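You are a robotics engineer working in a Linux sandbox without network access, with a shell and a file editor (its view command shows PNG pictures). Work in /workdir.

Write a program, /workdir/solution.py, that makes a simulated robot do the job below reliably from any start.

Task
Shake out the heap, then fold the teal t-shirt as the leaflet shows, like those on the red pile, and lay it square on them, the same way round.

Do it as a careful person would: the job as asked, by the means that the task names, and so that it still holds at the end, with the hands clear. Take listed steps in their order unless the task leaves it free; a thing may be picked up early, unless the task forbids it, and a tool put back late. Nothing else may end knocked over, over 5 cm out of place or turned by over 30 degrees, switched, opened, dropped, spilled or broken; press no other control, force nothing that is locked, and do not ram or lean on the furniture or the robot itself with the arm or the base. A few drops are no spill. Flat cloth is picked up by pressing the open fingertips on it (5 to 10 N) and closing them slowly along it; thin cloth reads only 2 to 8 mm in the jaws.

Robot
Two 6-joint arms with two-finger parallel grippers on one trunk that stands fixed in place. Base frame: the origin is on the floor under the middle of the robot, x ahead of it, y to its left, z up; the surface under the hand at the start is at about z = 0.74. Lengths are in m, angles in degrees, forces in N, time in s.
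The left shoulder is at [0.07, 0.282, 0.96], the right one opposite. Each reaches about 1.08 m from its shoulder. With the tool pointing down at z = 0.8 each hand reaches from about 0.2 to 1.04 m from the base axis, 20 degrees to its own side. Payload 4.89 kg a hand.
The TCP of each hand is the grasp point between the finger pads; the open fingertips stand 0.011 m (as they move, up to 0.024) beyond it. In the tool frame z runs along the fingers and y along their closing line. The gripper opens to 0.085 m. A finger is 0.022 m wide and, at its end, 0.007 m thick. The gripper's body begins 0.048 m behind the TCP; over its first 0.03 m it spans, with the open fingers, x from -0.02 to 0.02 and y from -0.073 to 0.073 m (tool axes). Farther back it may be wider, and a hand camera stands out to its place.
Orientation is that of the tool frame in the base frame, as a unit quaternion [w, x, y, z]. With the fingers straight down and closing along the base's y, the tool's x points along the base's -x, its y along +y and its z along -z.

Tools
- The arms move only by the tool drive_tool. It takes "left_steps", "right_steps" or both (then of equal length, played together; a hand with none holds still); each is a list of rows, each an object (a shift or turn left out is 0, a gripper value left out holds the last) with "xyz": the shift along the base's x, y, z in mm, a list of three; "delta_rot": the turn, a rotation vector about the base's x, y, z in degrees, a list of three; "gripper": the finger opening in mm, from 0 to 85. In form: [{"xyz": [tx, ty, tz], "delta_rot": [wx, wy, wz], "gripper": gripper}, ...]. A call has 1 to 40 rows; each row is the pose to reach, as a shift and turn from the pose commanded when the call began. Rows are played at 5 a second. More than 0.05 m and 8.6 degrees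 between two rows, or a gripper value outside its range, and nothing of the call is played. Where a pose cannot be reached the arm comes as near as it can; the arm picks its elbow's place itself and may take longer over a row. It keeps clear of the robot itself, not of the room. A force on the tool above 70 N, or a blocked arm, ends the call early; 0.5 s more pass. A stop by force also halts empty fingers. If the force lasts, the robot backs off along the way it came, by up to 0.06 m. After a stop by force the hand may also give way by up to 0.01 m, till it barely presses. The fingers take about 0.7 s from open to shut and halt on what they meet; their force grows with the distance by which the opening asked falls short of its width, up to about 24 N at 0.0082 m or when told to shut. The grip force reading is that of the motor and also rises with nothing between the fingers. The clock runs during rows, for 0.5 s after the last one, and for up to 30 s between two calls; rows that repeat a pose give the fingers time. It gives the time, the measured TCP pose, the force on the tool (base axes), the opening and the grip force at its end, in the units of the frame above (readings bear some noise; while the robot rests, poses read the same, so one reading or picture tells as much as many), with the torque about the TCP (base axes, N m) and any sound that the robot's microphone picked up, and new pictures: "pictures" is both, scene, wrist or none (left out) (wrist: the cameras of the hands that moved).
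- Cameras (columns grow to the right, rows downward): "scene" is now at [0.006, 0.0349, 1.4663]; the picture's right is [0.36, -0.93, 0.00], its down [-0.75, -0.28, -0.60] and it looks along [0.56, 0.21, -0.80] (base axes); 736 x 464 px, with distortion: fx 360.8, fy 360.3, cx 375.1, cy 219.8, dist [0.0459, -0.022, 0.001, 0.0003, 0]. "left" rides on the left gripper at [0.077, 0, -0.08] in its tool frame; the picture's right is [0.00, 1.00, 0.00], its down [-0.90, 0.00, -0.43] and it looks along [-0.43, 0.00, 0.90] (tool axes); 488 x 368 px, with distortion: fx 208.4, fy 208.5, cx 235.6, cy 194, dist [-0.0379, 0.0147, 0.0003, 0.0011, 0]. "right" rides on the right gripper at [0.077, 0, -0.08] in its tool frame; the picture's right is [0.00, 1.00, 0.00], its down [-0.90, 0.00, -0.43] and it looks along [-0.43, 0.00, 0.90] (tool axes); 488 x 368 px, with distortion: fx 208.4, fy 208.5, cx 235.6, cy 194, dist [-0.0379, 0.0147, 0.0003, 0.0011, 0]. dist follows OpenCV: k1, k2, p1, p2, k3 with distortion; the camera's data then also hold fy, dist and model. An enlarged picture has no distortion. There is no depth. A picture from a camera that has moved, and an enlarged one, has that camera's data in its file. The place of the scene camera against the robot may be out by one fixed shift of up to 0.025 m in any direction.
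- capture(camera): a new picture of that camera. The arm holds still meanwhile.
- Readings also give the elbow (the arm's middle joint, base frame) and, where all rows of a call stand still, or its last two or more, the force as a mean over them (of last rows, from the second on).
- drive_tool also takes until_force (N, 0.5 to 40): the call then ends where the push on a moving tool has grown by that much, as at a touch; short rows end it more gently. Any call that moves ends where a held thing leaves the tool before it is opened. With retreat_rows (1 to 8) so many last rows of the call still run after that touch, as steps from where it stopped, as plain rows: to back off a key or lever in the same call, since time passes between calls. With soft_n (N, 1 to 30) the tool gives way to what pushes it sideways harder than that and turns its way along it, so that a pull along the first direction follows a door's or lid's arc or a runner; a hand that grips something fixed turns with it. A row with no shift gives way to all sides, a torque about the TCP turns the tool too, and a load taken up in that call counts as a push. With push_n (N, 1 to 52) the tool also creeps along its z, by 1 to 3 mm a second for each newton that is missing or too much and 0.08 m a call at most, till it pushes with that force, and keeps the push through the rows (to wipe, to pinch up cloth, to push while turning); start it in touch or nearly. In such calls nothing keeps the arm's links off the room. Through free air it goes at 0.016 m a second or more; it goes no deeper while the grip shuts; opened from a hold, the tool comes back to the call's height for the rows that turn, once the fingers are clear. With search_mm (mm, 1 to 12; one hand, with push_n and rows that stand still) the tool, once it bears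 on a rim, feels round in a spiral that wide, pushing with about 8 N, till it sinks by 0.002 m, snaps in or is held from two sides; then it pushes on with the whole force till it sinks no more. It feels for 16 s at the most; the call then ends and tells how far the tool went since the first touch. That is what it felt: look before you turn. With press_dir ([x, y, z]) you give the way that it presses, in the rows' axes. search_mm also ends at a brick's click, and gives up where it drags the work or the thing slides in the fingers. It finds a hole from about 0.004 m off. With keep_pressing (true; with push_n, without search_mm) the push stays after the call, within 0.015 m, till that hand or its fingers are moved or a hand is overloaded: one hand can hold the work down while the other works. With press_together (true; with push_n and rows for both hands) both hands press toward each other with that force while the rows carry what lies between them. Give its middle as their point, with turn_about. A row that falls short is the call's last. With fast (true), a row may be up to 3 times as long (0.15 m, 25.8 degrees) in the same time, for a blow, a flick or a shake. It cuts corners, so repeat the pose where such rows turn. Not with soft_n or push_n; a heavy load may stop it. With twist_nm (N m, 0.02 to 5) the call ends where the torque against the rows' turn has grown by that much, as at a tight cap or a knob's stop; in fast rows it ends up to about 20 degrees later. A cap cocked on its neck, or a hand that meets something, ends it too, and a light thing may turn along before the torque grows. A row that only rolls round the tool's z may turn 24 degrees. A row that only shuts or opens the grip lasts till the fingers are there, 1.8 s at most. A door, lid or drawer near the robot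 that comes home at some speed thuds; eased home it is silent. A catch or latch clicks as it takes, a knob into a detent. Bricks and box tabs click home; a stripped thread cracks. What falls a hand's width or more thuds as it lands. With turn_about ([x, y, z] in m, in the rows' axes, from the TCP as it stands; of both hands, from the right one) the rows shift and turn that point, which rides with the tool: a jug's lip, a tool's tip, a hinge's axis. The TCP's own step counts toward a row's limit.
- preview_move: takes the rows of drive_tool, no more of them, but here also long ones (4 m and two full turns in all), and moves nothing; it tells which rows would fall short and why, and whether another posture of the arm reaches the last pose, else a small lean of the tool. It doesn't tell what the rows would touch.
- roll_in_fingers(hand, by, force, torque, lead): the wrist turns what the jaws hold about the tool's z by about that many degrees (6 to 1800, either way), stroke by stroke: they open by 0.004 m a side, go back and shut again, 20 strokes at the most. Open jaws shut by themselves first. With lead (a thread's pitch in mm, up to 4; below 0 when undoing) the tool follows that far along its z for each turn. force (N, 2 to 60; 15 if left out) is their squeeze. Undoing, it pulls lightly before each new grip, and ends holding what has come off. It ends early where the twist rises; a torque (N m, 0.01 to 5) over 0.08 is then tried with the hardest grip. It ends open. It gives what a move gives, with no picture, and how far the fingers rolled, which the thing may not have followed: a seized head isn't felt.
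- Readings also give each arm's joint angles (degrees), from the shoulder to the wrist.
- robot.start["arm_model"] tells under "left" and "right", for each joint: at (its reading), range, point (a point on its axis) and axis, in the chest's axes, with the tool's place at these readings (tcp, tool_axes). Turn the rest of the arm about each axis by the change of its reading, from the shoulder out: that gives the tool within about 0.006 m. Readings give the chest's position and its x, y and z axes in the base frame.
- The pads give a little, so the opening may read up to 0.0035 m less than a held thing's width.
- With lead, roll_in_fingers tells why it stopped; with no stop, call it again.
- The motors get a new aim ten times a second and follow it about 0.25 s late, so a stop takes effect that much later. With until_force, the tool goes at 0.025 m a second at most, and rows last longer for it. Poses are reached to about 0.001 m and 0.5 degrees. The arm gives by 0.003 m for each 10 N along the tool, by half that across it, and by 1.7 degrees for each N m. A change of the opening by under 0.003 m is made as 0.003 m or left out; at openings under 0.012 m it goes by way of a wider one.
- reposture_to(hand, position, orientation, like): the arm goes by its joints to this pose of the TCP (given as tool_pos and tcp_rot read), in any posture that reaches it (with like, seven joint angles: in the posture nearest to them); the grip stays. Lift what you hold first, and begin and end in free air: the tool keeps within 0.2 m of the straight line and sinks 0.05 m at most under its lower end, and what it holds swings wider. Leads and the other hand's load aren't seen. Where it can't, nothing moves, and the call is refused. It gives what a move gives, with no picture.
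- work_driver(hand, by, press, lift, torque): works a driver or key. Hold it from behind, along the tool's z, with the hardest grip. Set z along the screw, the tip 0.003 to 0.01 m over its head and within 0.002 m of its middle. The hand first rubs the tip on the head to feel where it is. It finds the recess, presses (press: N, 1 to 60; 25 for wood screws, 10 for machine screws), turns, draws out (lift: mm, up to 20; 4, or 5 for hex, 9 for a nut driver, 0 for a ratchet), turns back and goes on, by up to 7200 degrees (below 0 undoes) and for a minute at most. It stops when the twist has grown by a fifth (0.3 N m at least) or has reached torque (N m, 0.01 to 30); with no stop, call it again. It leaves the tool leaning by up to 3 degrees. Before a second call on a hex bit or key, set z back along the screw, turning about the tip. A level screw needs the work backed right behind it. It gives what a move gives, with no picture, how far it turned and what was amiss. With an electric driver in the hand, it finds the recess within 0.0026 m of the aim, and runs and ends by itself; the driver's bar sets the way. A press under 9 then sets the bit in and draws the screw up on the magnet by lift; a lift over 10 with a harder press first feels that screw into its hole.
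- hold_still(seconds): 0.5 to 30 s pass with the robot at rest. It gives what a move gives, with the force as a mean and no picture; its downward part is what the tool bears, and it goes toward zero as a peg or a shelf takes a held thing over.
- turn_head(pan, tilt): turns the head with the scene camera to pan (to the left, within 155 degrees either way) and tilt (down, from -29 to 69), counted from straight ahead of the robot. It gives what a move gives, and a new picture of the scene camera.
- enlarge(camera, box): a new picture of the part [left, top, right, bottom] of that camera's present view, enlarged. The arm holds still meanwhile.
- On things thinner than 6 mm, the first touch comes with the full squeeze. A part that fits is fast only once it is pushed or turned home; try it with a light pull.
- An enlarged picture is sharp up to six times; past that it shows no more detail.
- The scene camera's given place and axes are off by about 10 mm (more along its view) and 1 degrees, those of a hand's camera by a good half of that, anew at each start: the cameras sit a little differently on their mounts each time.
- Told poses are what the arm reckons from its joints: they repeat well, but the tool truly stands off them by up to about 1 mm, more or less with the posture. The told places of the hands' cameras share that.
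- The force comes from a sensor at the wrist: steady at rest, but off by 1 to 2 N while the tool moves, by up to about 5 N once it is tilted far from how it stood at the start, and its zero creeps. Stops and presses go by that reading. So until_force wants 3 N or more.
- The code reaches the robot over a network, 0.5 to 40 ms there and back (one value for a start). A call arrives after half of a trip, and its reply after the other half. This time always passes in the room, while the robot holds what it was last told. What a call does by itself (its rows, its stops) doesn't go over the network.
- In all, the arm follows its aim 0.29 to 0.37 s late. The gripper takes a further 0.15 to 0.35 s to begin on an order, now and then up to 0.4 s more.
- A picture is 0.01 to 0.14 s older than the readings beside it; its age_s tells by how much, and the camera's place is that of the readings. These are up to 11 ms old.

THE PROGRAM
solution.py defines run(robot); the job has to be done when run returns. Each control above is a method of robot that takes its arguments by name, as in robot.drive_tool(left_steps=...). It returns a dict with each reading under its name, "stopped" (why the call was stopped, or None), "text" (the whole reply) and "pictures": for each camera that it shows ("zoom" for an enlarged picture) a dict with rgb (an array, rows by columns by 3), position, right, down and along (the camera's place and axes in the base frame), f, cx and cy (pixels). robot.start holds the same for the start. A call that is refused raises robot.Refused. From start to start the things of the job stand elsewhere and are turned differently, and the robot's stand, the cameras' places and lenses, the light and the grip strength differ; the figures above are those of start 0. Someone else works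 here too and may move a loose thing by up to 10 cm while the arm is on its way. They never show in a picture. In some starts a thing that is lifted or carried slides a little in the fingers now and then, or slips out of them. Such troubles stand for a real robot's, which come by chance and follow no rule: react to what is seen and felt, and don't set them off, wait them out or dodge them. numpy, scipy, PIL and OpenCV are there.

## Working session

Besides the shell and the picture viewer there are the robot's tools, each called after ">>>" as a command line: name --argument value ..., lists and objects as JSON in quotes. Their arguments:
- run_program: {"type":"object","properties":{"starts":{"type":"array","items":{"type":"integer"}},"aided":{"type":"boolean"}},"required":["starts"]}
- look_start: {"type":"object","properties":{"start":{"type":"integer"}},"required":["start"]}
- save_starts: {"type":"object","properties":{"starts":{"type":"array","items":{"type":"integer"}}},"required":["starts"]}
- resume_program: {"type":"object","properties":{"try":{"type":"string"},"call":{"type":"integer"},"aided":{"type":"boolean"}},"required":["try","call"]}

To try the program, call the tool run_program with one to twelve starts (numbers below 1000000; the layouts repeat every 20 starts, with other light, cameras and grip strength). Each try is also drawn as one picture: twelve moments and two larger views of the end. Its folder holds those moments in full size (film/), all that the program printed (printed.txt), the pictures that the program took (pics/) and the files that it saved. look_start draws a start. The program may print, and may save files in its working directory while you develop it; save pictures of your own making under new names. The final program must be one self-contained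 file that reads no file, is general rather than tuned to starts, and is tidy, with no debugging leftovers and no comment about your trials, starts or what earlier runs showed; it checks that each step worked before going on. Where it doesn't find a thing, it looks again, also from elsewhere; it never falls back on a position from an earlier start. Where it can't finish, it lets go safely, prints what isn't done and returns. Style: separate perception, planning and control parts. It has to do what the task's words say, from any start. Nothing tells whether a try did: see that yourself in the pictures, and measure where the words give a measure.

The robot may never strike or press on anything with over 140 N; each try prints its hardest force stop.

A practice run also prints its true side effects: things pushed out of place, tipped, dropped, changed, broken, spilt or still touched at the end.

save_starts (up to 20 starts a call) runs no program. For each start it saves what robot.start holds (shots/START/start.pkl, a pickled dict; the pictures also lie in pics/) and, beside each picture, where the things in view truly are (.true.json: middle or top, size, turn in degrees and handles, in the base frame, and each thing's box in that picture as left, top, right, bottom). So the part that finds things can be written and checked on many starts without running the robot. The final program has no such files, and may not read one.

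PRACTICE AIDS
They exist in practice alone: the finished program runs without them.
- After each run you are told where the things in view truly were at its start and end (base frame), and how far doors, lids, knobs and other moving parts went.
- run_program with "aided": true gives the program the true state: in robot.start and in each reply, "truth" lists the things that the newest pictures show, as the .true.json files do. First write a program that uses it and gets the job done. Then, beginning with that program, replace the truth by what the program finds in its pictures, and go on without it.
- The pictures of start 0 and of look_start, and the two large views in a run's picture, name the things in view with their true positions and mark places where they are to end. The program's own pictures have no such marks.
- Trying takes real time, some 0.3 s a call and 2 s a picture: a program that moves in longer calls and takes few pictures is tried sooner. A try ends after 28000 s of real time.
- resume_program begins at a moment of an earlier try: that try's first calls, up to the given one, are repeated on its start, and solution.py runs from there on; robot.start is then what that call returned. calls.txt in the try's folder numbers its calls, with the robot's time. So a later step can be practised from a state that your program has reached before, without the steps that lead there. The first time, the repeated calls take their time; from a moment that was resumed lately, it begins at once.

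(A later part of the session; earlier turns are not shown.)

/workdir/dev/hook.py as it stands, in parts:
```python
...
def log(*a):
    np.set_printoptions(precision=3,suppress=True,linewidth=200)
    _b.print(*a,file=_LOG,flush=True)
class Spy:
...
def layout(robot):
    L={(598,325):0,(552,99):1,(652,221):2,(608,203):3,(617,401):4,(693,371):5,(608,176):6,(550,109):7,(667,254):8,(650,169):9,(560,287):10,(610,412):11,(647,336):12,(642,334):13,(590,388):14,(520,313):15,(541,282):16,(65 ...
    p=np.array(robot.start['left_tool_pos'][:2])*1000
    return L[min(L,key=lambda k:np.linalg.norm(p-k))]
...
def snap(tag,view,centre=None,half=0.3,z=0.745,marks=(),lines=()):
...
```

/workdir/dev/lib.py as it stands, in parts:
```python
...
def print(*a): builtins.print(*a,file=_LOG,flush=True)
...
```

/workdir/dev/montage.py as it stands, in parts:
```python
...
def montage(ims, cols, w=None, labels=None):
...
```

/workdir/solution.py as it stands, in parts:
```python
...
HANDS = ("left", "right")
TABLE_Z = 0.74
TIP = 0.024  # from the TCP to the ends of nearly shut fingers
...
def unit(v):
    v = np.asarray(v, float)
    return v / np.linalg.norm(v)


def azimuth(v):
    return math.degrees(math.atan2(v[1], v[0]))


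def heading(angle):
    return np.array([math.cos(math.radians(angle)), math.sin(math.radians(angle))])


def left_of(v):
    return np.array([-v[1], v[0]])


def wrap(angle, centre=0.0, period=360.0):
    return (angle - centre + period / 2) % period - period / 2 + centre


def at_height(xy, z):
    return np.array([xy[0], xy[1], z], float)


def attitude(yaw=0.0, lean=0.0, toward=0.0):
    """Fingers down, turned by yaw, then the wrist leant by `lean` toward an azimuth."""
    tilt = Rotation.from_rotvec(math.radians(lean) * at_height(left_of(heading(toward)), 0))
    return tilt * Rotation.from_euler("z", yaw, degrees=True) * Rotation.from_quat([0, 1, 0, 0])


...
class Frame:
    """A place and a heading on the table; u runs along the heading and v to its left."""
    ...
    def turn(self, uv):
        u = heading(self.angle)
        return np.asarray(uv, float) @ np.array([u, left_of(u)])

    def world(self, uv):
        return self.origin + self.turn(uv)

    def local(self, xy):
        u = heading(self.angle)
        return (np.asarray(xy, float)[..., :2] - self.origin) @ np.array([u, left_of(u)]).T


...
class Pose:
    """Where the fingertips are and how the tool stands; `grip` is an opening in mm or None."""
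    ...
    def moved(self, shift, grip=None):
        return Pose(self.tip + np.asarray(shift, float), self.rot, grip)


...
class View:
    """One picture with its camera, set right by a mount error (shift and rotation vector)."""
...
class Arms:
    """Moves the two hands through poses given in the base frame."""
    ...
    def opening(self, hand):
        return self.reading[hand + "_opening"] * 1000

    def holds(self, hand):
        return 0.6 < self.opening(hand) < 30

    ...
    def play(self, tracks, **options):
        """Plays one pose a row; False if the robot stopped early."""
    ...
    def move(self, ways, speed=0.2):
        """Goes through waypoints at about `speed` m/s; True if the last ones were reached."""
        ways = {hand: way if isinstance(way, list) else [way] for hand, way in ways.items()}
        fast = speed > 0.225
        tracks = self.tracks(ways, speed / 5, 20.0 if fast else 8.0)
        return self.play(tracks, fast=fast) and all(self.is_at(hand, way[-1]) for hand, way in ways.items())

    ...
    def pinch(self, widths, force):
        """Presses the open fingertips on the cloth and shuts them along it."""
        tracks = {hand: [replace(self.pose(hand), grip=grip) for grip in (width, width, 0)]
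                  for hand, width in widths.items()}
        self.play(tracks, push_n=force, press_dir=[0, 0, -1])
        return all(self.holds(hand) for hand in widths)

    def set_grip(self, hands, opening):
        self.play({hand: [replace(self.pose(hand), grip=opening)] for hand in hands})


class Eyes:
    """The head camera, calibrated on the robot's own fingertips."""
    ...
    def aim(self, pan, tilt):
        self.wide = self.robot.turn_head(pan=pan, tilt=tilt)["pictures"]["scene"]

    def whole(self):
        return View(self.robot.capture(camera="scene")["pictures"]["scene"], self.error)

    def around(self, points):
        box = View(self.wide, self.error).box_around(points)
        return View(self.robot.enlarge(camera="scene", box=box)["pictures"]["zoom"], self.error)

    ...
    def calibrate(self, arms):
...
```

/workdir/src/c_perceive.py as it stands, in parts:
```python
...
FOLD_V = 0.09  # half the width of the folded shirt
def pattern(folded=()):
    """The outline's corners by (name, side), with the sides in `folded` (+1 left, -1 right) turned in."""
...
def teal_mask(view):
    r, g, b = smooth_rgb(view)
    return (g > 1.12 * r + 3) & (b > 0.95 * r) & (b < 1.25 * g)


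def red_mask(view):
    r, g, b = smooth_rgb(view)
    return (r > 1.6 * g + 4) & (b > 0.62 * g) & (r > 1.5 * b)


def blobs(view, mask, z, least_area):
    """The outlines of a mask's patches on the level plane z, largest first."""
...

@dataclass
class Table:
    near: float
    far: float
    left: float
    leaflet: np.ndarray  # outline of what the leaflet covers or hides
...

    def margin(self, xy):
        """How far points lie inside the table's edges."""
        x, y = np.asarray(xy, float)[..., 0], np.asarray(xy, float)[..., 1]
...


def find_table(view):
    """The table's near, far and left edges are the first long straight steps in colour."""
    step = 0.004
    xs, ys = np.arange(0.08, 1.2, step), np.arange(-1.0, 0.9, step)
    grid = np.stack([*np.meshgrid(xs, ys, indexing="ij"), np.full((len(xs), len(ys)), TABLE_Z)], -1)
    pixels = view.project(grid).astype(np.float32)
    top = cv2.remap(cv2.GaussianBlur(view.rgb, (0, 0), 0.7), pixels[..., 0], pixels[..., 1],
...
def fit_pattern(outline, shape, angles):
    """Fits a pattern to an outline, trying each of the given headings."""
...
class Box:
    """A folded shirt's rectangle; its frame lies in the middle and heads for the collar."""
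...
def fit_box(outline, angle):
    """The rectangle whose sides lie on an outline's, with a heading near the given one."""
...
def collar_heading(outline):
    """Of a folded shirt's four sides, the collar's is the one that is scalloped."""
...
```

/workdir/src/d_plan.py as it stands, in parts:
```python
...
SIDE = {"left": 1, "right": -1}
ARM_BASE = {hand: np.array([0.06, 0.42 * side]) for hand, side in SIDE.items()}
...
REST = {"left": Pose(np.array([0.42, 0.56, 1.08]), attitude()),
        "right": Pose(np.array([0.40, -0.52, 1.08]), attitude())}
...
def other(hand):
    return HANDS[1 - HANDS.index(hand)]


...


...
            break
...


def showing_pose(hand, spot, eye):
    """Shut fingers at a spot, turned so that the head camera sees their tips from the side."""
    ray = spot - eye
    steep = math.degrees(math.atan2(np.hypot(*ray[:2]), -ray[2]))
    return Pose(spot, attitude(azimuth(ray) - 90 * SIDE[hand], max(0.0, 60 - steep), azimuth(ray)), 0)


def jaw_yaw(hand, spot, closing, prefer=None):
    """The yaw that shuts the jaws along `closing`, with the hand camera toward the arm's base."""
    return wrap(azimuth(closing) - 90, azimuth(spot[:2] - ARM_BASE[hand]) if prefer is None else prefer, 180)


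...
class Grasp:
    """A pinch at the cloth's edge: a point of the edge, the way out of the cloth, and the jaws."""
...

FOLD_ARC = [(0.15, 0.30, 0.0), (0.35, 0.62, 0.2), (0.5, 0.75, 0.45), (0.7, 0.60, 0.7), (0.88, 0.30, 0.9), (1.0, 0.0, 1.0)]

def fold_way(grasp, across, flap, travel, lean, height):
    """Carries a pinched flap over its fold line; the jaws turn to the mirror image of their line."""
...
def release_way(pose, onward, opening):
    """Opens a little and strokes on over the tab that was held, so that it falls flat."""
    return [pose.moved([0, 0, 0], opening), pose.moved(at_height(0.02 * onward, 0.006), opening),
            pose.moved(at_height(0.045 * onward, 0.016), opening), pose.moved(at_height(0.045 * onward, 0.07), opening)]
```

```bash
cd /workdir && python - <<'E'
import re
p='src/c_perceive.py'; s=open(p).read()
s=s.replace('''    left: float
    leaflet: np.ndarray  # outline of what the leaflet covers or hides
''','''    left: float
    leaflet: np.ndarray  # outline of what the leaflet covers or hides
    width: float = 1.2
''').replace("return np.min([x - self.near, self.far - x, self.left - y], axis=0)","return np.min([x - self.near, self.far - x, self.left - y, y - self.left + self.width], axis=0)")
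open(p,'w').write(s)
p='src/d_plan.py'; s=open(p).read()
s=s.replace('''def showing_pose(''','''def arm_needs(hand, pose):
    """How far the arm has to stretch for a pose (m) and how its last joint stands (degrees)."""
    along = pose.rot.apply([0, 0, 1])
    wrist = pose.tcp - 0.242 * along - at_height(ARM_BASE[hand], 0.96)
    offset = math.degrees(math.asin(min(1.0, 0.134 / np.hypot(*wrist[:2]))))
    out = at_height(heading(azimuth(wrist) + SIDE[hand] * offset), 0)
    link = unit(np.cross(along, at_height(left_of(out), 0)))
    end = wrist - 0.1 * link
    back = pose.rot.apply([-1, 0, 0])
    return math.hypot(end @ out, end[2]), math.degrees(math.atan2(np.cross(back, link) @ along, back @ link))


def within_reach(hand, pose):
    """The same fingertips, with the wrist leant toward the arm's base as little as it takes."""
    toward = azimuth(ARM_BASE[hand] - pose.tip[:2])
    for lean in range(0, 61, 5):
        leant = replace(pose, rot=attitude(0, lean, toward) * attitude().inv() * pose.rot)
        if arm_needs(hand, leant)[0] < FULL_STRETCH:
            break
    return leant


def showing_pose(''').replace('''REST = {''','''FULL_STRETCH = 0.803
REST = {''')
s=s.replace('''FOLD_ARC =''','''@dataclass
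class Scoop:
    """A grip on a folded edge by its faces: the lower finger slides under it along the table."""
    edge: np.ndarray
    outward: np.ndarray
    yaw: float
    lean: float = 45.0
    opening: float = 0.06

    def pose(self, inside, height):
        """The pose with the lower fingertip `inside` the edge and `height` over the table."""
        slant = math.radians(self.lean)
        rot = attitude(self.yaw, self.lean, azimuth(self.outward))
        up = at_height(-self.outward * math.cos(slant), math.sin(slant))
        corner = at_height(self.edge - self.outward * inside, TABLE_Z + height)
        shorter = 0.013 * (self.opening / 0.085) ** 2.2
        return Pose(corner + up * (self.opening / 2 + 0.007) + rot.apply([0, 0, shorter]), rot, self.opening * 1000)


FOLD_ARC =''')
open(p,'w').write(s)
E
cat > dev/e5.py <<'E'
class X:
    def __init__(s,robot):
        s.r=robot; s.arms=Arms(robot); s.eyes=Eyes(robot)
        s.eyes.aim(3,50); s.eyes.calibrate(s.arms); log('cal',s.eyes.error*1000); s.rest()
        v=s.eyes.whole(); s.table=find_table(v); s.c=s.teal(v).mean(0)
        s.pile0=blobs(v,red_mask(v),0.77,0.005)[0]
    def rest(s,hands=HANDS): s.arms.move({h:REST[h] for h in hands},speed=0.65)
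    def teal(s,v,z=0.743): return [b for b in blobs(v,teal_mask(v),z,0.003) if s.table.margin(b.mean(0))>0.0 and (not len(s.table.leaflet) or cv2.pointPolygonTest(s.table.leaflet.astype(np.float32),tuple(b.mean(0)),False)<0)][0]
    def look(s,tag,rad=0.3,z=0.743):
        s.v=s.eyes.near(s.c,rad); o=s.teal(s.v,z); s.c=(o.min(0)+o.max(0))/2; snap(tag,s.v,s.c,rad,z); return o
    def wrist(s,h,tag): snap(tag,View(s.r.capture(camera=h)['pictures'][h]))
    def grab(s,G,force=7,h0=0.005,hover=0.07):
        s.arms.move({h:g.pose(TABLE_Z+hover) for h,g in G.items()},speed=0.5)
        s.arms.move({h:g.pose(TABLE_Z+h0) for h,g in G.items()},speed=0.15)
        ok=s.arms.pinch({h:g.width*1000 for h,g in G.items()},force); log('pinch',ok,[s.arms.opening(h) for h in G]); return ok
    def scoop(s,S,depth,via=None):
        A=s.arms
        A.move({h:([via[h]] if via else [])+[g.pose(-0.015,0.06)] for h,g in S.items()},speed=0.5)
        A.move({h:g.pose(-0.015,0.006) for h,g in S.items()},speed=0.15)
        A.play({h:[g.pose(-0.015,-0.006)] for h,g in S.items()},until_force=3)
        z0=np.mean([A.pose(h).tip[2]-g.pose(0,0).tip[2] for h,g in S.items()]); log('z0',z0); z0=np.clip(z0+0.0007,-0.001,0.002)
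        A.play({h:[g.pose(d,z0) for d in np.linspace(-0.005,depth,4)] for h,g in S.items()})
        A.set_grip(S,0); log('scoop',[A.opening(h) for h in S]); return all(A.holds(h) for h in S)
    def release(s,hands,go,mode):
        A=s.arms; P={h:A.pose(h) for h in hands}; m=lambda p,d,z,o:p.moved(at_height(d*go[:2],z),o)
        if mode=='base': W={h:release_way(p,go,22) for h,p in P.items()}
        elif mode=='high': W={h:[m(p,0,0,50),m(p,0.02,0.01,50),m(p,0.04,0.07,50)] for h,p in P.items()}
        elif mode=='drag': W={h:[m(p,0,0,9),m(p,0.045,0.003,9),m(p,0.06,0.06,30)] for h,p in P.items()}
        elif mode=='low': W={h:[m(p,0,0,22),m(p,0.055,-0.004,22),m(p,0.065,0.06,22)] for h,p in P.items()}
        A.set_grip(hands,next(iter(W.values()))[0].grip); A.move({h:w[1:] for h,w in W.items()},speed=0.12)
    def side(s,fit,side,V):
        F=fit.frame; C=fit.corners; across=F.turn([0,-side]); A=s.arms; mode=V['rel']
        cuff=C['tip',side]-C['cuff',side]; n=unit(left_of(cuff))*side
        gs=Grasp(C['cuff',side]+V['at']*cuff,n); e=unit(C['armpit',side]-C['hem',side]); gh=Grasp(C['hem',side]+0.016*e,left_of(e)*side)
        far,near=('left','right') if side>0 else ('right','left')
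        G={far:gs,near:gh}
        for h,g in G.items(): g.yaw=jaw_yaw(h,g.spot,g.outward,0)
        if V.get('pleat'): gs.rim=-0.003; gs.edge=C['cuff',side]+0.5*cuff; gs.yaw=jaw_yaw(far,gs.spot,cuff,-60*side)
        if V.get('sscoop') and side>0:
            ok=s.scoop({far:Scoop(gs.edge,n,gs.yaw,V['sscoop'],0.04)},0.025); s.wrist(far,'sscoop')
            A.set_grip([far],40); A.move({far:[A.pose(far).moved(at_height(n*0.05,0.01)),A.pose(far).moved(at_height(n*0.05,0.1))]}); s.rest()
            V=dict(V,sscoop=0); return s.side(fit_pattern(s.look('flat'),pattern(),[0]),side,V)
        s.grab(G); W={}
        for h,g in G.items():
            flap=abs(F.local(g.held)[1])-FOLD_V-(0.008 if V.get('pleat') and h==far else 0)*-1
            W[h]=fold_way(g,across,flap,2*flap-(V['short'] if h==far else 0.006),V['slean'] if h==far else 15,V['sh'] if h==far else 0.02)
        A.move(W,speed=0.16); s.release(G,across,mode); s.rest()
    def hem(s,fit,V):
        F=fit.frame; C=fit.corners; u=F.turn([1,0]); G={}; A=s.arms
        e=C['hem',1]-C['hem',-1]; mid=(C['hem',1]+C['hem',-1])/2
        for h in HANDS: G[h]=Grasp(mid+unit(e)*SIDE[h]*V['hv'],-u,V['hw'],V['hrim'],F.angle-90*SIDE[h])
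        s.grab(G,force=8,h0=0.007); W={}
        for h,g in G.items():
            flap=0.215-F.local(g.held)[0]; W[h]=fold_way(g,u,flap,2*flap-0.004,V['hlean'],V['hh'])
        A.move(W,speed=0.18); s.release(G,u,V['hrel']); s.rest(); B=fit_box(s.look('hem',0.3,0.75),F.angle); s.look('packet',0.16,0.75)
        if V['pass']:
            P=lambda h,d,z:Pose(at_height(B.frame.world([d,SIDE[h]*0.058]),TABLE_Z+z),attitude(B.frame.angle-90*SIDE[h]),0)
            A.move({h:P(h,0.02,0.08) for h in HANDS},speed=0.5)
            A.move({h:[P(h,0.02,V['pass']+0.004),P(h,0.06,V['pass']),P(h,0.11,V['pass']-0.003),P(h,0.12,0.07)] for h in HANDS},speed=0.1); s.rest(); s.look('passed',0.16,0.75)
        return fit_box(s.teal(s.v,0.75),F.angle)
    def pile(s):
        c=s.pile0.mean(0); out=[]
        for yaw in(-80,100):
            R=attitude(yaw,14,yaw); cam=at_height(c,1.13); tip=cam-R.apply([0.077,0,-0.08-TIP])
            s.arms.move({'right':[Pose(tip,attitude(10),85),Pose(tip,R,85)] if yaw>0 else Pose(tip,R,85)},speed=0.6)
            v=View(s.r.capture(camera='right')['pictures']['right']); o=blobs(v,red_mask(v),0.772,0.01)[0]; b=fit_box(o,collar_heading(o)); out.append(b)
        s.arms.move({'right':Pose(tip,attitude(10))},speed=0.6)
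        return Box(Frame((out[0].frame.origin+out[1].frame.origin)/2,(out[0].frame.angle+out[1].frame.angle)/2),0.229,0.189)
    def twist(s,B,goal):
        A=s.arms; c=B.frame.origin; turn=wrap(goal.angle-B.frame.angle,180)+5
        A.move({'right':[Pose(at_height(c,0.83),attitude(-45),85)]},speed=0.5); A.move({'right':Pose(at_height(c,0.742),attitude(-45),85)},speed=0.15)
        p=A.pose('right'); n=math.ceil(turn/8); A.play({'right':[Pose(p.tip+at_height(goal.origin-c,0)*f,attitude(-45+turn*f),85) for f in np.arange(n+1)/n]},push_n=4)
        A.move({'right':[A.pose('right').moved([0,0,0.1]),Pose(at_height(c,0.95),attitude(45))]},speed=0.4); s.rest(); s.c=goal.origin
        return fit_box(s.look('twist',0.16,0.75),goal.angle)
    def turn_over(s,B,P,V):
        A=s.arms; F=B.frame; a=wrap(F.angle-180); k=V['skew']; ln=V['lean']; ug=V['ug']-B.length/2; S={}
        for h,g in SIDE.items():
            S[h]=Scoop(F.world([ug,-g*B.width/2]),heading(a+g*(90+k)),a-g*(180-k),ln,V['open'])
        via={h:Pose(S[h].pose(-0.015,0.14).tip,attitude(a-90*g,ln/2,a+90*g),V['open']*1000) for h,g in SIDE.items()}
        log('needs',[arm_needs(h,S[h].pose(0,0)) for h in HANDS])
        s.scoop(S,V['depth'],via); snap('held',s.eyes.near(F.origin,0.2))
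        T={h:F.local(A.pose(h).tip) for h in HANDS}; half=abs(T['left'][1]-T['right'][1])/2-V['slack']; ug=(T['left'][0]+T['right'][0])/2; L=ug+B.length/2; log('half',half,'L',L)
        def pair(Fr,u,z,roll,toward,lean=ln): return {h:Pose(at_height(Fr.world([u,g*half]),z),attitude(Fr.angle-g*(180-roll),lean,Fr.angle+g*toward),0) for h,g in SIDE.items()}
        G=Frame(F.world([-B.length/2,0]),a); Q=P.frame; Z=0.782; go=lambda K,v:A.move({h:[q[h] for q in K] for h in HANDS},speed=v)
        go([pair(G,-L*0.92,TABLE_Z+L*0.38,k+15,90+k*0.8),pair(G,-L*0.65,TABLE_Z+L*0.75,k+35,90+k*0.5),pair(G,-L*0.3,TABLE_Z+L*1.05,70,90),pair(G,-L*0.2,Z+L+0.05,90,90)],0.2)
        snap('hang',s.eyes.near(G.origin-[0.04,0],0.2,0.89))
        u0=-B.length/2+V['u0']
        go([pair(Q,u0,Z+L+0.035,V['roll0'],V['tw0'])],0.22)
        snap('hang',s.eyes.near(Q.world([u0,0]),0.2,0.89))
        ke=V['skew1']; r0=V['roll0']; t0=V['tw0']; ue=ug+V['du']
        go([pair(Q,u0+(ue-u0)*f,Z+V['zend']*f+L*z,r0+(180-ke-r0)*t,t0+(90-ke-t0)*t*t) for f,z,t in((0,1.0,0),(0.2,0.9,0.25),(0.5,0.72,0.55),(0.8,0.42,0.85),(1,0,1))],0.13)
        A.set_grip(HANDS,V['rel_open']); W={}
        for h,g in SIDE.items():
            p=A.pose(h); o=heading(Q.angle+g*(90-ke)); W[h]=[p.moved(at_height(o*0.045,0.008)),p.moved(at_height(o*0.06,0.1))]
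        A.move(W,speed=0.1); A.move({'left':[Pose(np.array([0.5,0.1,1.0]),attitude(0)),REST['left']]},speed=0.6)
        c=Q.origin; R=attitude(Q.angle,14,Q.angle); A.move({'right':Pose(at_height(c,1.13)-R.apply([0.077,0,-0.08-TIP]),R,85)},speed=0.5)
        v=View(s.r.capture(camera='right')['pictures']['right']); snap('end',v,c,0.16,0.79); A.move({'right':Pose(np.array([0.55,-0.7,1.1]),attitude(0))},speed=0.6); snap('end',s.eyes.near(c,0.2))
    def flat(s,V):
        P=s.pile(); s.rest()
        fit=fit_pattern(s.look('flat'),pattern(),[0])
        for side,done in((1,(1,)),(-1,(1,-1))):
            s.side(fit,side,V); fit=fit_pattern(s.look('side'),pattern(done),[fit.frame.angle])
        B=s.hem(fit,V); log('box',B)
        B=s.twist(B,Frame(np.array([0.56,0.03]),180)); log('box',B)
        s.turn_over(B,P,V)
    # ---- heap
    def corner(s,o,tip,hand):
        ring=o[np.linalg.norm(o-tip,axis=1)<0.04]
        out=unit(tip-ring.mean(0)); g=Grasp(tip,out,0.036,0.010); g.yaw=jaw_yaw(hand,g.spot,out); log('corner',hand,tip,arm_needs(hand,g.pose(0.81))); return g
    def far_end(s,o,p,hand): return s.corner(o,o[np.argmax(np.linalg.norm(o-p,axis=1))],hand)
    def drag(s,length,V):
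        A=s.arms; T=s.table; x=max(T.near+0.24,0.45); a=max(s.pile0[:,1].max()+0.05,-0.14); b=a+length+0.03; p=A.pose('left'); R=attitude(0)
        P=lambda y,z:within_reach('left',Pose(np.array([x,y,TABLE_Z+z]),R,0))
        top=P(a+0.05,length+0.1)
        A.move({'left':[Pose(at_height(0.5*(p.tip[:2]+top.tip[:2]),TABLE_Z+0.6*length),R,0),top]},speed=0.35)
        p=A.pose('left'); A.play({'left':[p.moved([0,0,z]) for z in(-0.09,0,-0.09,0,-0.09,-0.03)]},fast=True)
        snap('hang',s.eyes.around([top.tip+[0,.2,0.05],top.tip-[0,.2,length+.1]]))
        A.move({'left':[P(a+0.06,length*0.95),P(a+(b-a)*0.55,length*0.42),P(b,0.03)]},speed=0.3)
        s.c=np.array([x,(a+b)/2])
    def spread(s,w0,w1,depth,yc,V,xe=0.34):
        A=s.arms; z=TABLE_Z+depth+0.07
        two=lambda x,z,w:{h:within_reach(h,Pose(np.array([x,yc+SIDE[h]*w/2,z]),attitude(0),0)) for h in HANDS}
        go=lambda K,v:A.move({h:[q[h] for q in K] for h in HANDS},speed=v)
        xm=xe+depth*0.6
        A.move({h:A.pose(h).moved([0,0,0.08]) for h in HANDS},speed=0.22); go([two(xm,z,w0-0.04)],0.3)
        for w in np.arange(w0,w1+1e-3,0.02):
            go([two(xm,z,w)],0.1); r=s.r.hold_still(seconds=0.5); f=r['right_ft_force'][1]-r['left_ft_force'][1]; log('span',w,f,r['left_opening'],r['right_opening'])
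            if f>3: break
        P={h:A.pose(h) for h in HANDS}; A.play({h:[p.moved(d) for d in([0.04,0,0.05],[-0.04,0,-0.03],[0.04,0,0.05],[-0.04,0,-0.03],[0,0,0],[0,0,0])] for h,p in P.items()},fast=True)
        snap('curtain',s.eyes.around([[xm,yc+.33,z+.05],[xm,yc-.33,.74]]))
        w-=0.01; xs=xe+depth+0.02
        go([two(xs,z,w),two(xs-0.02,TABLE_Z+depth*0.95,w),two(xe+depth*0.45,TABLE_Z+depth*0.42,w),two(xe,0.77,w)],0.3)
        A.set_grip(HANDS,45); A.move({h:[A.pose(h).moved([0,0,0.12]),REST[h]] for h in HANDS},speed=0.5); s.c=np.array([xe+depth/2,yc])
        return s.look('spread',0.36),[np.array([xe,yc+SIDE[h]*w/2]) for h in HANDS]
    def heap(s,V):
        A=s.arms; o=s.look('heap',0.2,0.76); c=o.mean(0)
        if V['first']=='top':
            A.move({'left':Pose(at_height(c,0.88),attitude(0),50)},speed=0.5); A.move({'left':Pose(at_height(c,0.785),attitude(0),50)},speed=0.2); A.set_grip(['left'],0); L=0.34
        else:
            o=s.look('heap',0.2,0.745); s.grab({'left':s.far_end(o,c,'left')},hover=0.13); L=0.52
        s.drag(L,V); p=A.pose('left').tip[:2]
        A.set_grip(['left'],50); A.move({'left':[A.pose('left').moved([0,0,0.15]),REST['left']]},speed=0.5)
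        o=s.look('laid',0.36); s.grab({'left':s.far_end(o,p,'left')},hover=0.1)
        s.drag(0.53,V); o=s.look('laid',0.36); s.grab({'right':s.far_end(o,A.pose('left').tip[:2],'right')},hover=0.1)
        yc=max(s.pile0[:,1].max()+0.33,0.1); yc=min(yc,s.table.left-0.3)
        o,(a,b)=s.spread(0.42,0.52,0.33,yc,V)
        F=Frame((a+b)/2,0); uv=F.local(o); tip=o[np.argmax(np.where(uv[:,0]>0.18,uv[:,0]+0.5*np.abs(uv[:,1]),0))]
        h1='left' if F.local(tip)[1]>0 else 'right'
        s.grab({h1:s.corner(o,tip,h1),other(h1):s.far_end(o,tip,other(h1))},hover=0.1)
        s.spread(0.42,0.52,0.34,yc,V)
BASE=dict(rel='base',at=0.62,short=0.014,slean=30,sh=0.02,hv=0.058,hw=0.03,hrim=0.006,hlean=25,hh=0.026,hrel='low',skew=18,lean=45,ug=0.17,open=0.06,depth=0.025,slack=0.002,u0=0.03,roll0=120,tw0=62,skew1=10,du=0.0,zend=0.024,rel_open=25,first='top'); BASE['pass']=0
VAR={3:dict(rel='high',sh=0.045,slean=40,short=0.02,hrel='high',hh=0.05,hlean=40),
     5:dict(rel='drag',slean=40,hrel='drag',hlean=40,lean=35,open=0.07),
     10:{'pleat':1,'slean':45,'pass':0.016},
     12:{'sscoop':40,'rel':'drag','hlean':5,'pass':0.02,'lean':52},
     13:{'rel':'high','sh':0.06,'slean':45,'short':0.026,'hlean':40,'pass':0.013,'u0':0.05},
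     16:{'rel':'low','slean':10,'sh':0.022,'hlean':10,'hh':0.02,'depth':0.035},
     17:{'at':0.8,'slean':45,'hw':0.024,'hv':0.065,'hrel':'drag','pass':0.016,'roll0':95,'tw0':85,'u0':0.0},
     6:{'at':0.8,'rel':'drag','slean':50,'sh':0.028,'hv':0.05,'hlean':45,'hh':0.032,'pass':0.016,'skew':25,'skew1':25},
     0:{},2:{},7:dict(first='edge'),11:dict(first='edge')}
def run(robot):
    robot=Spy(robot); k=layout(robot); V=dict(BASE,**VAR[k]); log(k,VAR[k]); x=X(robot)
    try: x.heap(V) if k in(0,2,4,7,9,11,15,18) else x.flat(V)
    except Exception:
        import traceback; log(traceback.format_exc())
E
cat src/[a-e]_*.py dev/hook.py dev/e5.py > solution.py && python - <<'E'
import glob
exec(''.join(open(f).read() for f in sorted(glob.glob('src/[a-d]_*.py'))))
print(arm_needs('left',Pose(np.array([.5978,.3252,.9932-.024]),attitude(0))), arm_needs('right',Pose(np.array([.614,.305,.845]),attitude(0))),arm_needs('right',Pose(np.array([.5484,-.1162,1.0]),attitude(0))))
for ln in(45,30): print(Scoop(np.zeros(2),np.array([0,-1.]),0,ln).pose(0,0).tcp)
for h,g in SIDE.items(): print(arm_needs(h,Scoop(np.array([.5,.03+g*.09]),heading(g*108),-g*162).pose(0,0)))
compile(open('solution.py').read(),'s','exec')
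E
```

```text
(0.510015456868132, -4.207260416889571) (0.8166255411442432, -44.17021027926668) (0.5519410265193283, -18.410811266615337)
[7.77557757e-19 1.34644691e-02 7.78861433e-01]
[5.49816363e-19 2.30637573e-02 7.74052401e-01]
(0.3056273055500245, -152.34124470117882)
(0.3374733141423646, 142.2880889445907)
```

>>> run_program --starts '[3,5,10,12,13,16,17,6,0,2,7,11]' --aided true

```text
start 3: the program ran to its end; ended at 110 s after 71 calls; force stops 0; side effects: none; picture: runs/008_start3/film.png
truly, at the start (base frame, m): teal t-shirt middle [0.46, 0.047, 0.742], its own corners (two of the hem, then the upper outer ends) [[0.23, -0.121, 0.742], [0.227, 0.212, 0.742], [0.573, 0.3, 0.743], [0.577, -0.205, 0.743]], the middle of its top edge [0.663, 0.048, 0.742], 100% lying open; t-shirt leaflet middle [0.771, -0.389, 0.873], turned -95.0 degrees; folded red t-shirt middle [0.354, -0.37, 0.771], turned -94.0 degrees; folded red t-shirt middle [0.364, -0.371, 0.75], turned -96.0 degrees
truly, at the end (base frame, m): teal t-shirt middle [0.347, -0.367, 0.8], its own corners (two of the hem, then the upper outer ends) [[0.436, -0.351, 0.791], [0.422, -0.417, 0.794], [0.352, -0.324, 0.813], [0.364, -0.411, 0.786]], the middle of its top edge [0.439, -0.393, 0.814], 21% lying open

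start 5: the program ran to its end; ended at 127 s after 71 calls; force stops 0; side effects: none; picture: runs/008_start5/film.png
truly, at the start (base frame, m): teal t-shirt middle [0.455, 0.058, 0.742], its own corners (two of the hem, then the upper outer ends) [[0.22, -0.104, 0.742], [0.227, 0.229, 0.742], [0.575, 0.308, 0.743], [0.565, -0.197, 0.743]], the middle of its top edge [0.658, 0.054, 0.742], 100% lying open; t-shirt leaflet middle [0.766, -0.338, 0.873], turned -95.0 degrees; folded red t-shirt middle [0.46, -0.363, 0.771], turned -87.0 degrees; folded red t-shirt middle [0.471, -0.357, 0.75], turned -90.0 degrees
truly, at the end (base frame, m): teal t-shirt middle [0.456, -0.358, 0.8], its own corners (two of the hem, then the upper outer ends) [[0.549, -0.334, 0.788], [0.553, -0.367, 0.792], [0.458, -0.321, 0.81], [0.473, -0.392, 0.806]], the middle of its top edge [0.545, -0.341, 0.808], 22% lying open

start 10: the program ran to its end; ended at 122 s after 75 calls; force stops 0; side effects: none; picture: runs/008_start10/film.png
truly, at the start (base frame, m): teal t-shirt middle [0.459, 0.037, 0.742], its own corners (two of the hem, then the upper outer ends) [[0.228, -0.13, 0.742], [0.227, 0.203, 0.742], [0.573, 0.29, 0.743], [0.575, -0.215, 0.743]], the middle of its top edge [0.662, 0.038, 0.742], 100% lying open; t-shirt leaflet middle [0.768, -0.398, 0.873], turned -89.0 degrees; folded red t-shirt middle [0.364, -0.341, 0.771], turned -95.0 degrees; folded red t-shirt middle [0.374, -0.343, 0.75], turned -98.0 degrees
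truly, at the end (base frame, m): teal t-shirt middle [0.354, -0.35, 0.803], its own corners (two of the hem, then the upper outer ends) [[0.44, -0.338, 0.787], [0.417, -0.392, 0.796], [0.362, -0.388, 0.803], [0.358, -0.415, 0.816]], the middle of its top edge [0.447, -0.362, 0.84], 20% lying open

start 12: the program ran to its end; ended at 133 s after 85 calls; force stops 0; side effects: none; picture: runs/008_start12/film.png
truly, at the start (base frame, m): teal t-shirt middle [0.455, 0.024, 0.742], its own corners (two of the hem, then the upper outer ends) [[0.225, -0.144, 0.742], [0.222, 0.189, 0.742], [0.568, 0.277, 0.743], [0.572, -0.228, 0.743]], the middle of its top edge [0.658, 0.025, 0.742], 100% lying open; t-shirt leaflet middle [0.771, -0.385, 0.873], turned -85.0 degrees; folded red t-shirt middle [0.448, -0.404, 0.771], turned -91.0 degrees; folded red t-shirt middle [0.458, -0.402, 0.75], turned -93.0 degrees
truly, at the end (base frame, m): teal t-shirt middle [0.444, -0.404, 0.8], its own corners (two of the hem, then the upper outer ends) [[0.534, -0.388, 0.789], [0.537, -0.43, 0.794], [0.456, -0.379, 0.801], [0.448, -0.453, 0.796]], the middle of its top edge [0.534, -0.403, 0.815], 21% lying open

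start 13: the program ran to its end; ended at 130 s after 75 calls; force stops 0; side effects: none; picture: runs/008_start13/film.png
truly, at the start (base frame, m): teal t-shirt middle [0.461, 0.057, 0.742], its own corners (two of the hem, then the upper outer ends) [[0.23, -0.111, 0.742], [0.229, 0.222, 0.742], [0.575, 0.31, 0.743], [0.577, -0.195, 0.743]], the middle of its top edge [0.664, 0.058, 0.742], 100% lying open; t-shirt leaflet middle [0.797, -0.307, 0.873], turned -89.0 degrees; folded red t-shirt middle [0.389, -0.342, 0.771], turned -70.0 degrees; folded red t-shirt middle [0.397, -0.333, 0.75], turned -73.0 degrees
truly, at the end (base frame, m): teal t-shirt middle [0.381, -0.348, 0.801], its own corners (two of the hem, then the upper outer ends) [[0.455, -0.296, 0.795], [0.464, -0.338, 0.789], [0.406, -0.322, 0.796], [0.407, -0.375, 0.798]], the middle of its top edge [0.47, -0.341, 0.803], 21% lying open

start 16: the program ran to its end; ended at 113 s after 71 calls; force stops 0; side effects: none; picture: runs/008_start16/film.png
truly, at the start (base frame, m): teal t-shirt middle [0.462, 0.057, 0.742], its own corners (two of the hem, then the upper outer ends) [[0.229, -0.107, 0.742], [0.232, 0.226, 0.742], [0.58, 0.308, 0.743], [0.574, -0.197, 0.743]], the middle of its top edge [0.665, 0.055, 0.742], 100% lying open; t-shirt leaflet middle [0.757, -0.397, 0.873], turned -94.0 degrees; folded red t-shirt middle [0.453, -0.395, 0.771], turned -65.0 degrees; folded red t-shirt middle [0.46, -0.389, 0.75], turned -68.0 degrees
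truly, at the end (base frame, m): teal t-shirt middle [0.454, -0.415, 0.799], its own corners (two of the hem, then the upper outer ends) [[0.525, -0.366, 0.79], [0.536, -0.426, 0.783], [0.468, -0.385, 0.811], [0.485, -0.454, 0.8]], the middle of its top edge [0.552, -0.389, 0.802], 23% lying open

start 17: the program ran to its end; ended at 102 s after 60 calls; force stops 0; side effects: none; picture: runs/008_start17/film.png
truly, at the start (base frame, m): teal t-shirt middle [0.494, 0.066, 0.742], its own corners (two of the hem, then the upper outer ends) [[0.263, -0.101, 0.742], [0.262, 0.232, 0.742], [0.608, 0.319, 0.743], [0.61, -0.186, 0.743]], the middle of its top edge [0.697, 0.067, 0.742], 100% lying open; folded red t-shirt middle [0.56, -0.374, 0.771], turned -60.0 degrees; folded red t-shirt middle [0.566, -0.369, 0.75], turned -63.0 degrees; t-shirt leaflet middle [0.84, -0.349, 0.873], turned -92.0 degrees
truly, at the end (base frame, m): teal t-shirt middle [0.574, 0.026, 0.753], its own corners (two of the hem, then the upper outer ends) [[0.651, 0.211, 0.752], [0.532, 0.069, 0.75], [0.552, 0.043, 0.75], [0.515, -0.031, 0.761]], the middle of its top edge [0.446, 0.04, 0.742], 37% lying open; folded red t-shirt middle [0.56, -0.374, 0.771], turned -60.0 degrees

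start 6: the program ran to its end; ended at 113 s after 75 calls; force stops 0; side effects: none; picture: runs/008_start6/film.png
truly, at the start (base frame, m): teal t-shirt middle [0.458, -0.068, 0.742], its own corners (two of the hem, then the upper outer ends) [[0.225, -0.232, 0.742], [0.229, 0.101, 0.742], [0.576, 0.183, 0.743], [0.57, -0.322, 0.743]], the middle of its top edge [0.661, -0.071, 0.742], 100% lying open; t-shirt leaflet middle [0.783, -0.426, 0.873], turned -85.0 degrees; folded red t-shirt middle [0.396, -0.538, 0.771], turned -84.0 degrees; folded red t-shirt middle [0.408, -0.529, 0.75], turned -87.0 degrees
truly, at the end (base frame, m): teal t-shirt middle [0.38, -0.522, 0.778], its own corners (two of the hem, then the upper outer ends) [[0.337, -0.624, 0.785], [0.449, -0.708, 0.75], [0.328, -0.432, 0.758], [0.405, -0.379, 0.742]], the middle of its top edge [0.392, -0.37, 0.754], 35% lying open; folded red t-shirt middle [0.396, -0.538, 0.771], turned -84.0 degrees; folded red t-shirt middle [0.408, -0.529, 0.75], turned -87.0 degrees

start 0: the program ran to its end; ended at 98 s after 70 calls; force stops 0; side effects: none; picture: runs/008_start0/film.png
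truly, at the start (base frame, m): teal t-shirt middle [0.455, 0.301, 0.772], its own corners (two of the hem, then the upper outer ends) [[0.534, 0.305, 0.741], [0.462, 0.296, 0.741], [0.406, 0.399, 0.741], [0.51, 0.224, 0.741]], the middle of its top edge [0.371, 0.323, 0.745], 20% lying open; folded red t-shirt middle [0.479, -0.232, 0.771], turned -60.0 degrees; folded red t-shirt middle [0.485, -0.228, 0.75], turned -63.0 degrees; t-shirt leaflet middle [0.818, -0.356, 0.873], turned -94.0 degrees
truly, at the end (base frame, m): teal t-shirt middle [0.381, 0.226, 0.75], its own corners (two of the hem, then the upper outer ends) [[0.562, 0.155, 0.742], [0.308, 0.006, 0.752], [0.489, 0.138, 0.741], [0.382, 0.373, 0.768]], the middle of its top edge [0.373, 0.369, 0.742], 46% lying open; folded red t-shirt middle [0.479, -0.232, 0.771], turned -60.0 degrees

start 2: the program ran to its end; ended at 107 s after 68 calls; force stops 0; side effects: none; picture: runs/008_start2/film.png
truly, at the start (base frame, m): teal t-shirt middle [0.411, 0.269, 0.772], its own corners (two of the hem, then the upper outer ends) [[0.332, 0.265, 0.741], [0.404, 0.274, 0.741], [0.46, 0.171, 0.741], [0.356, 0.346, 0.741]], the middle of its top edge [0.495, 0.247, 0.745], 20% lying open; t-shirt leaflet middle [0.726, -0.397, 0.873], turned -93.0 degrees; folded red t-shirt middle [0.378, -0.339, 0.771], turned -79.0 degrees; folded red t-shirt middle [0.388, -0.327, 0.75], turned -82.0 degrees
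truly, at the end (base frame, m): teal t-shirt middle [0.425, 0.102, 0.746], its own corners (two of the hem, then the upper outer ends) [[0.626, 0.25, 0.742], [0.626, -0.058, 0.75], [0.35, -0.122, 0.744], [0.346, 0.328, 0.762]], the middle of its top edge [0.421, 0.106, 0.746], 72% lying open; folded red t-shirt middle [0.378, -0.339, 0.771], turned -79.0 degrees; folded red t-shirt middle [0.388, -0.327, 0.75], turned -82.0 degrees; t-shirt leaflet middle [0.726, -0.397, 0.873], turned -93.0 degrees

start 7: the program ran to its end; ended at 107 s after 69 calls; force stops 0; side effects: none; picture: runs/008_start7/film.png
truly, at the start (base frame, m): teal t-shirt middle [0.505, 0.151, 0.772], its own corners (two of the hem, then the upper outer ends) [[0.584, 0.156, 0.741], [0.512, 0.147, 0.741], [0.456, 0.249, 0.741], [0.56, 0.074, 0.741]], the middle of its top edge [0.421, 0.173, 0.745], 20% lying open; t-shirt leaflet middle [0.761, -0.515, 0.873], turned -93.0 degrees; folded red t-shirt middle [0.479, -0.402, 0.771], turned -113.0 degrees; folded red t-shirt middle [0.488, -0.397, 0.75], turned -116.0 degrees
truly, at the end (base frame, m): teal t-shirt middle [0.415, 0.107, 0.747], its own corners (two of the hem, then the upper outer ends) [[0.608, -0.047, 0.743], [0.598, 0.25, 0.745], [0.335, 0.319, 0.741], [0.355, -0.123, 0.75]], the middle of its top edge [0.432, 0.103, 0.746], 69% lying open; folded red t-shirt middle [0.479, -0.402, 0.771], turned -113.0 degrees; folded red t-shirt middle [0.488, -0.397, 0.75], turned -116.0 degrees

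start 11: the program ran to its end; ended at 98 s after 67 calls; force stops 0; side effects: none; picture: runs/008_start11/film.png
truly, at the start (base frame, m): teal t-shirt middle [0.411, 0.319, 0.772], its own corners (two of the hem, then the upper outer ends) [[0.332, 0.315, 0.741], [0.404, 0.324, 0.741], [0.46, 0.221, 0.741], [0.356, 0.396, 0.741]], the middle of its top edge [0.495, 0.297, 0.745], 20% lying open; t-shirt leaflet middle [0.731, -0.302, 0.873], turned -81.0 degrees; folded red t-shirt middle [0.41, -0.237, 0.771], turned -108.0 degrees; folded red t-shirt middle [0.419, -0.235, 0.75], turned -110.0 degrees
truly, at the end (base frame, m): teal t-shirt middle [0.415, 0.198, 0.747], its own corners (two of the hem, then the upper outer ends) [[0.543, 0.223, 0.759], [0.334, 0.451, 0.742], [0.575, 0.319, 0.747], [0.344, -0.025, 0.744]], the middle of its top edge [0.511, 0.074, 0.742], 59% lying open; folded red t-shirt middle [0.41, -0.237, 0.771], turned -108.0 degrees
```

```bash
cd /workdir && cat > dev/sheet.py <<'E'
import sys,glob,cv2,numpy as np,os
sys.path.insert(0,'dev'); from montage import montage
# usage: sheet.py run width starts tags   (tag or tag:k for the k-th of that tag, -1 last)
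run,w,starts,tags=sys.argv[1],int(sys.argv[2]),sys.argv[3].split(','),sys.argv[4].split(',')
ims=[];lab=[]
for s in starts:
    for t in tags:
        name,_,k=t.partition(':'); fs=sorted(glob.glob(f'runs/{run}_start{s}/s*_{name}.jpg'))
        try: im=cv2.imread(fs[int(k or -1)])
        except IndexError: im=np.zeros((10,10,3),np.uint8)
        h=max(im.shape[:2]); sq=np.zeros((h,h,3),np.uint8); sq[:im.shape[0],:im.shape[1]]=im
        ims.append(sq); lab.append(f'{s} {t}')
cols=int(sys.argv[5]) if len(sys.argv)>5 else len(tags)
if os.path.exists('v/a.png'): os.remove('v/a.png')
cv2.imwrite('v/a.png',montage(ims,cols,w,lab))
E
python dev/sheet.py 008 230 3,5,10,12,13,16,17,6 side:0,side:1,packet,passed,twist,hang:0,end:0,end:1; for s in 3 5 10 12 13 16 17 6; do echo $s $(grep -o "top [0-9.]*" runs/008_start$s/log.txt | tail -n +9 | cut -c5- | tr '\n' ' ') $(grep -E "^(scoop|z0|half)" runs/008_start$s/log.txt | cut -c1-30| tr '\n' ' '); grep -E "short|stopped|Error" runs/008_start$s/log.txt | grep -v "changed by as much" | sed 's/l\[.*>>//' | cut -c1-230; done
```

```text
3 0.748 0.748 0.764 0.77 0.793 0.793 0.786 0.794 1.042 1.018 0.834 0.834 z0 -0.0005087926819776212 scoop [6.7, 7.2] half 0.04051680237520287 L 0.1
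3 {'rel': 'high', 'sh': 0.045, 'slean': 40, 'short': 0.02, 'hrel': 'high', 'hh': 0.05, 'hlean': 40}
5 0.748 0.748 0.759 0.776 0.786 0.786 0.774 0.799 1.043 1.024 0.837 0.837 z0 -0.00019752211810331044 scoop [8.0, 9.0] half 0.029235220782852463 L 0.
  #26 drive t=32.5 r=262  left hand out of reach, approached as far as the arm can: row 13 (row 13: the arm would meet the other arm; short by 0.015 m and 3.0 degrees)
10 0.748 0.748 0.775 0.773 0.794 0.794 0.78 0.776 0.791 1.042 1.029 0.843 0.843 z0 -0.00024747039305700325 scoop [8.7, 8.0] half 0.033526639730164065 L 0.
  #26 drive t=29.2 r=154  left hand out of reach, approached as far as the arm can: row 13 (row 13: the arm would meet the other arm; short by 0.026 m and 5.0 degrees)
12 0.748 0.748 0.761 0.754 0.77 0.768 0.794 0.794 0.774 0.77 0.792 1.046 1.021 0.836 0.836 z0 -0.00047988714600954996 scoop [1.9] z0 0.00017184645395551534 scoop [6.5, 6.7] half 0.045130135415893335 L 0.
13 0.748 0.748 0.765 0.772 0.785 0.785 0.773 0.775 0.793 1.046 1.029 0.84 0.84 z0 0.0004432502463247445 scoop [6.7, 8.0] half 0.03970600047513005 L 0.1
13 {'rel': 'high', 'sh': 0.06, 'slean': 45, 'short': 0.026, 'hlean': 40, 'pass': 0.013, 'u0': 0.05}
16 0.748 0.748 0.769 0.772 0.788 0.788 0.783 0.799 1.042 1.019 0.84 0.84 z0 -0.0006222352489796967 scoop [8.4, 9.1] half 0.029296351869555592 L 0.
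17 0.748 0.748 0.774 0.771 0.798 0.798 0.81 0.805
  #26 drive t=31.5 r=266  left hand out of reach, approached as far as the arm can: row 14 (row 14: the arm would meet the other arm; short by 0.015 m and 3.0 degrees)
  #58 drive t=101.2 r=1086  left hand out of reach, approached as far as the arm can: row 10 (row 10: joint 6 at its end (1 is at the shoulder); short by 0.01 m and 9.0 degrees)
  #59 drive t=102.0 r=1087  left hand out of reach, approached as far as the arm can: row 1 (row 1: joint 6 at its end (1 is at the shoulder); short by 0.016 m and 3.0 degrees)
6 0.748 0.748 0.769 0.771 0.771 0.771 0.771 0.786 0.786 1.015 0.992 0.822 0.822 z0 0.002379117278034637 scoop [4.0, 5.0] half 0.12847722407958181 L 0.1
  #34 drive t=47.2 r=413  right hand out of reach, approached as far as the arm can: row 13 (row 13: the arm would meet the other arm; short by 0.021 m and 4.0 degrees)
  #42 drive t=60.0 r=540  left hand out of reach, approached as far as the arm can: row 3 (row 3: the arm would meet the other arm; short by 0.023 m and 0.0 degrees)
```

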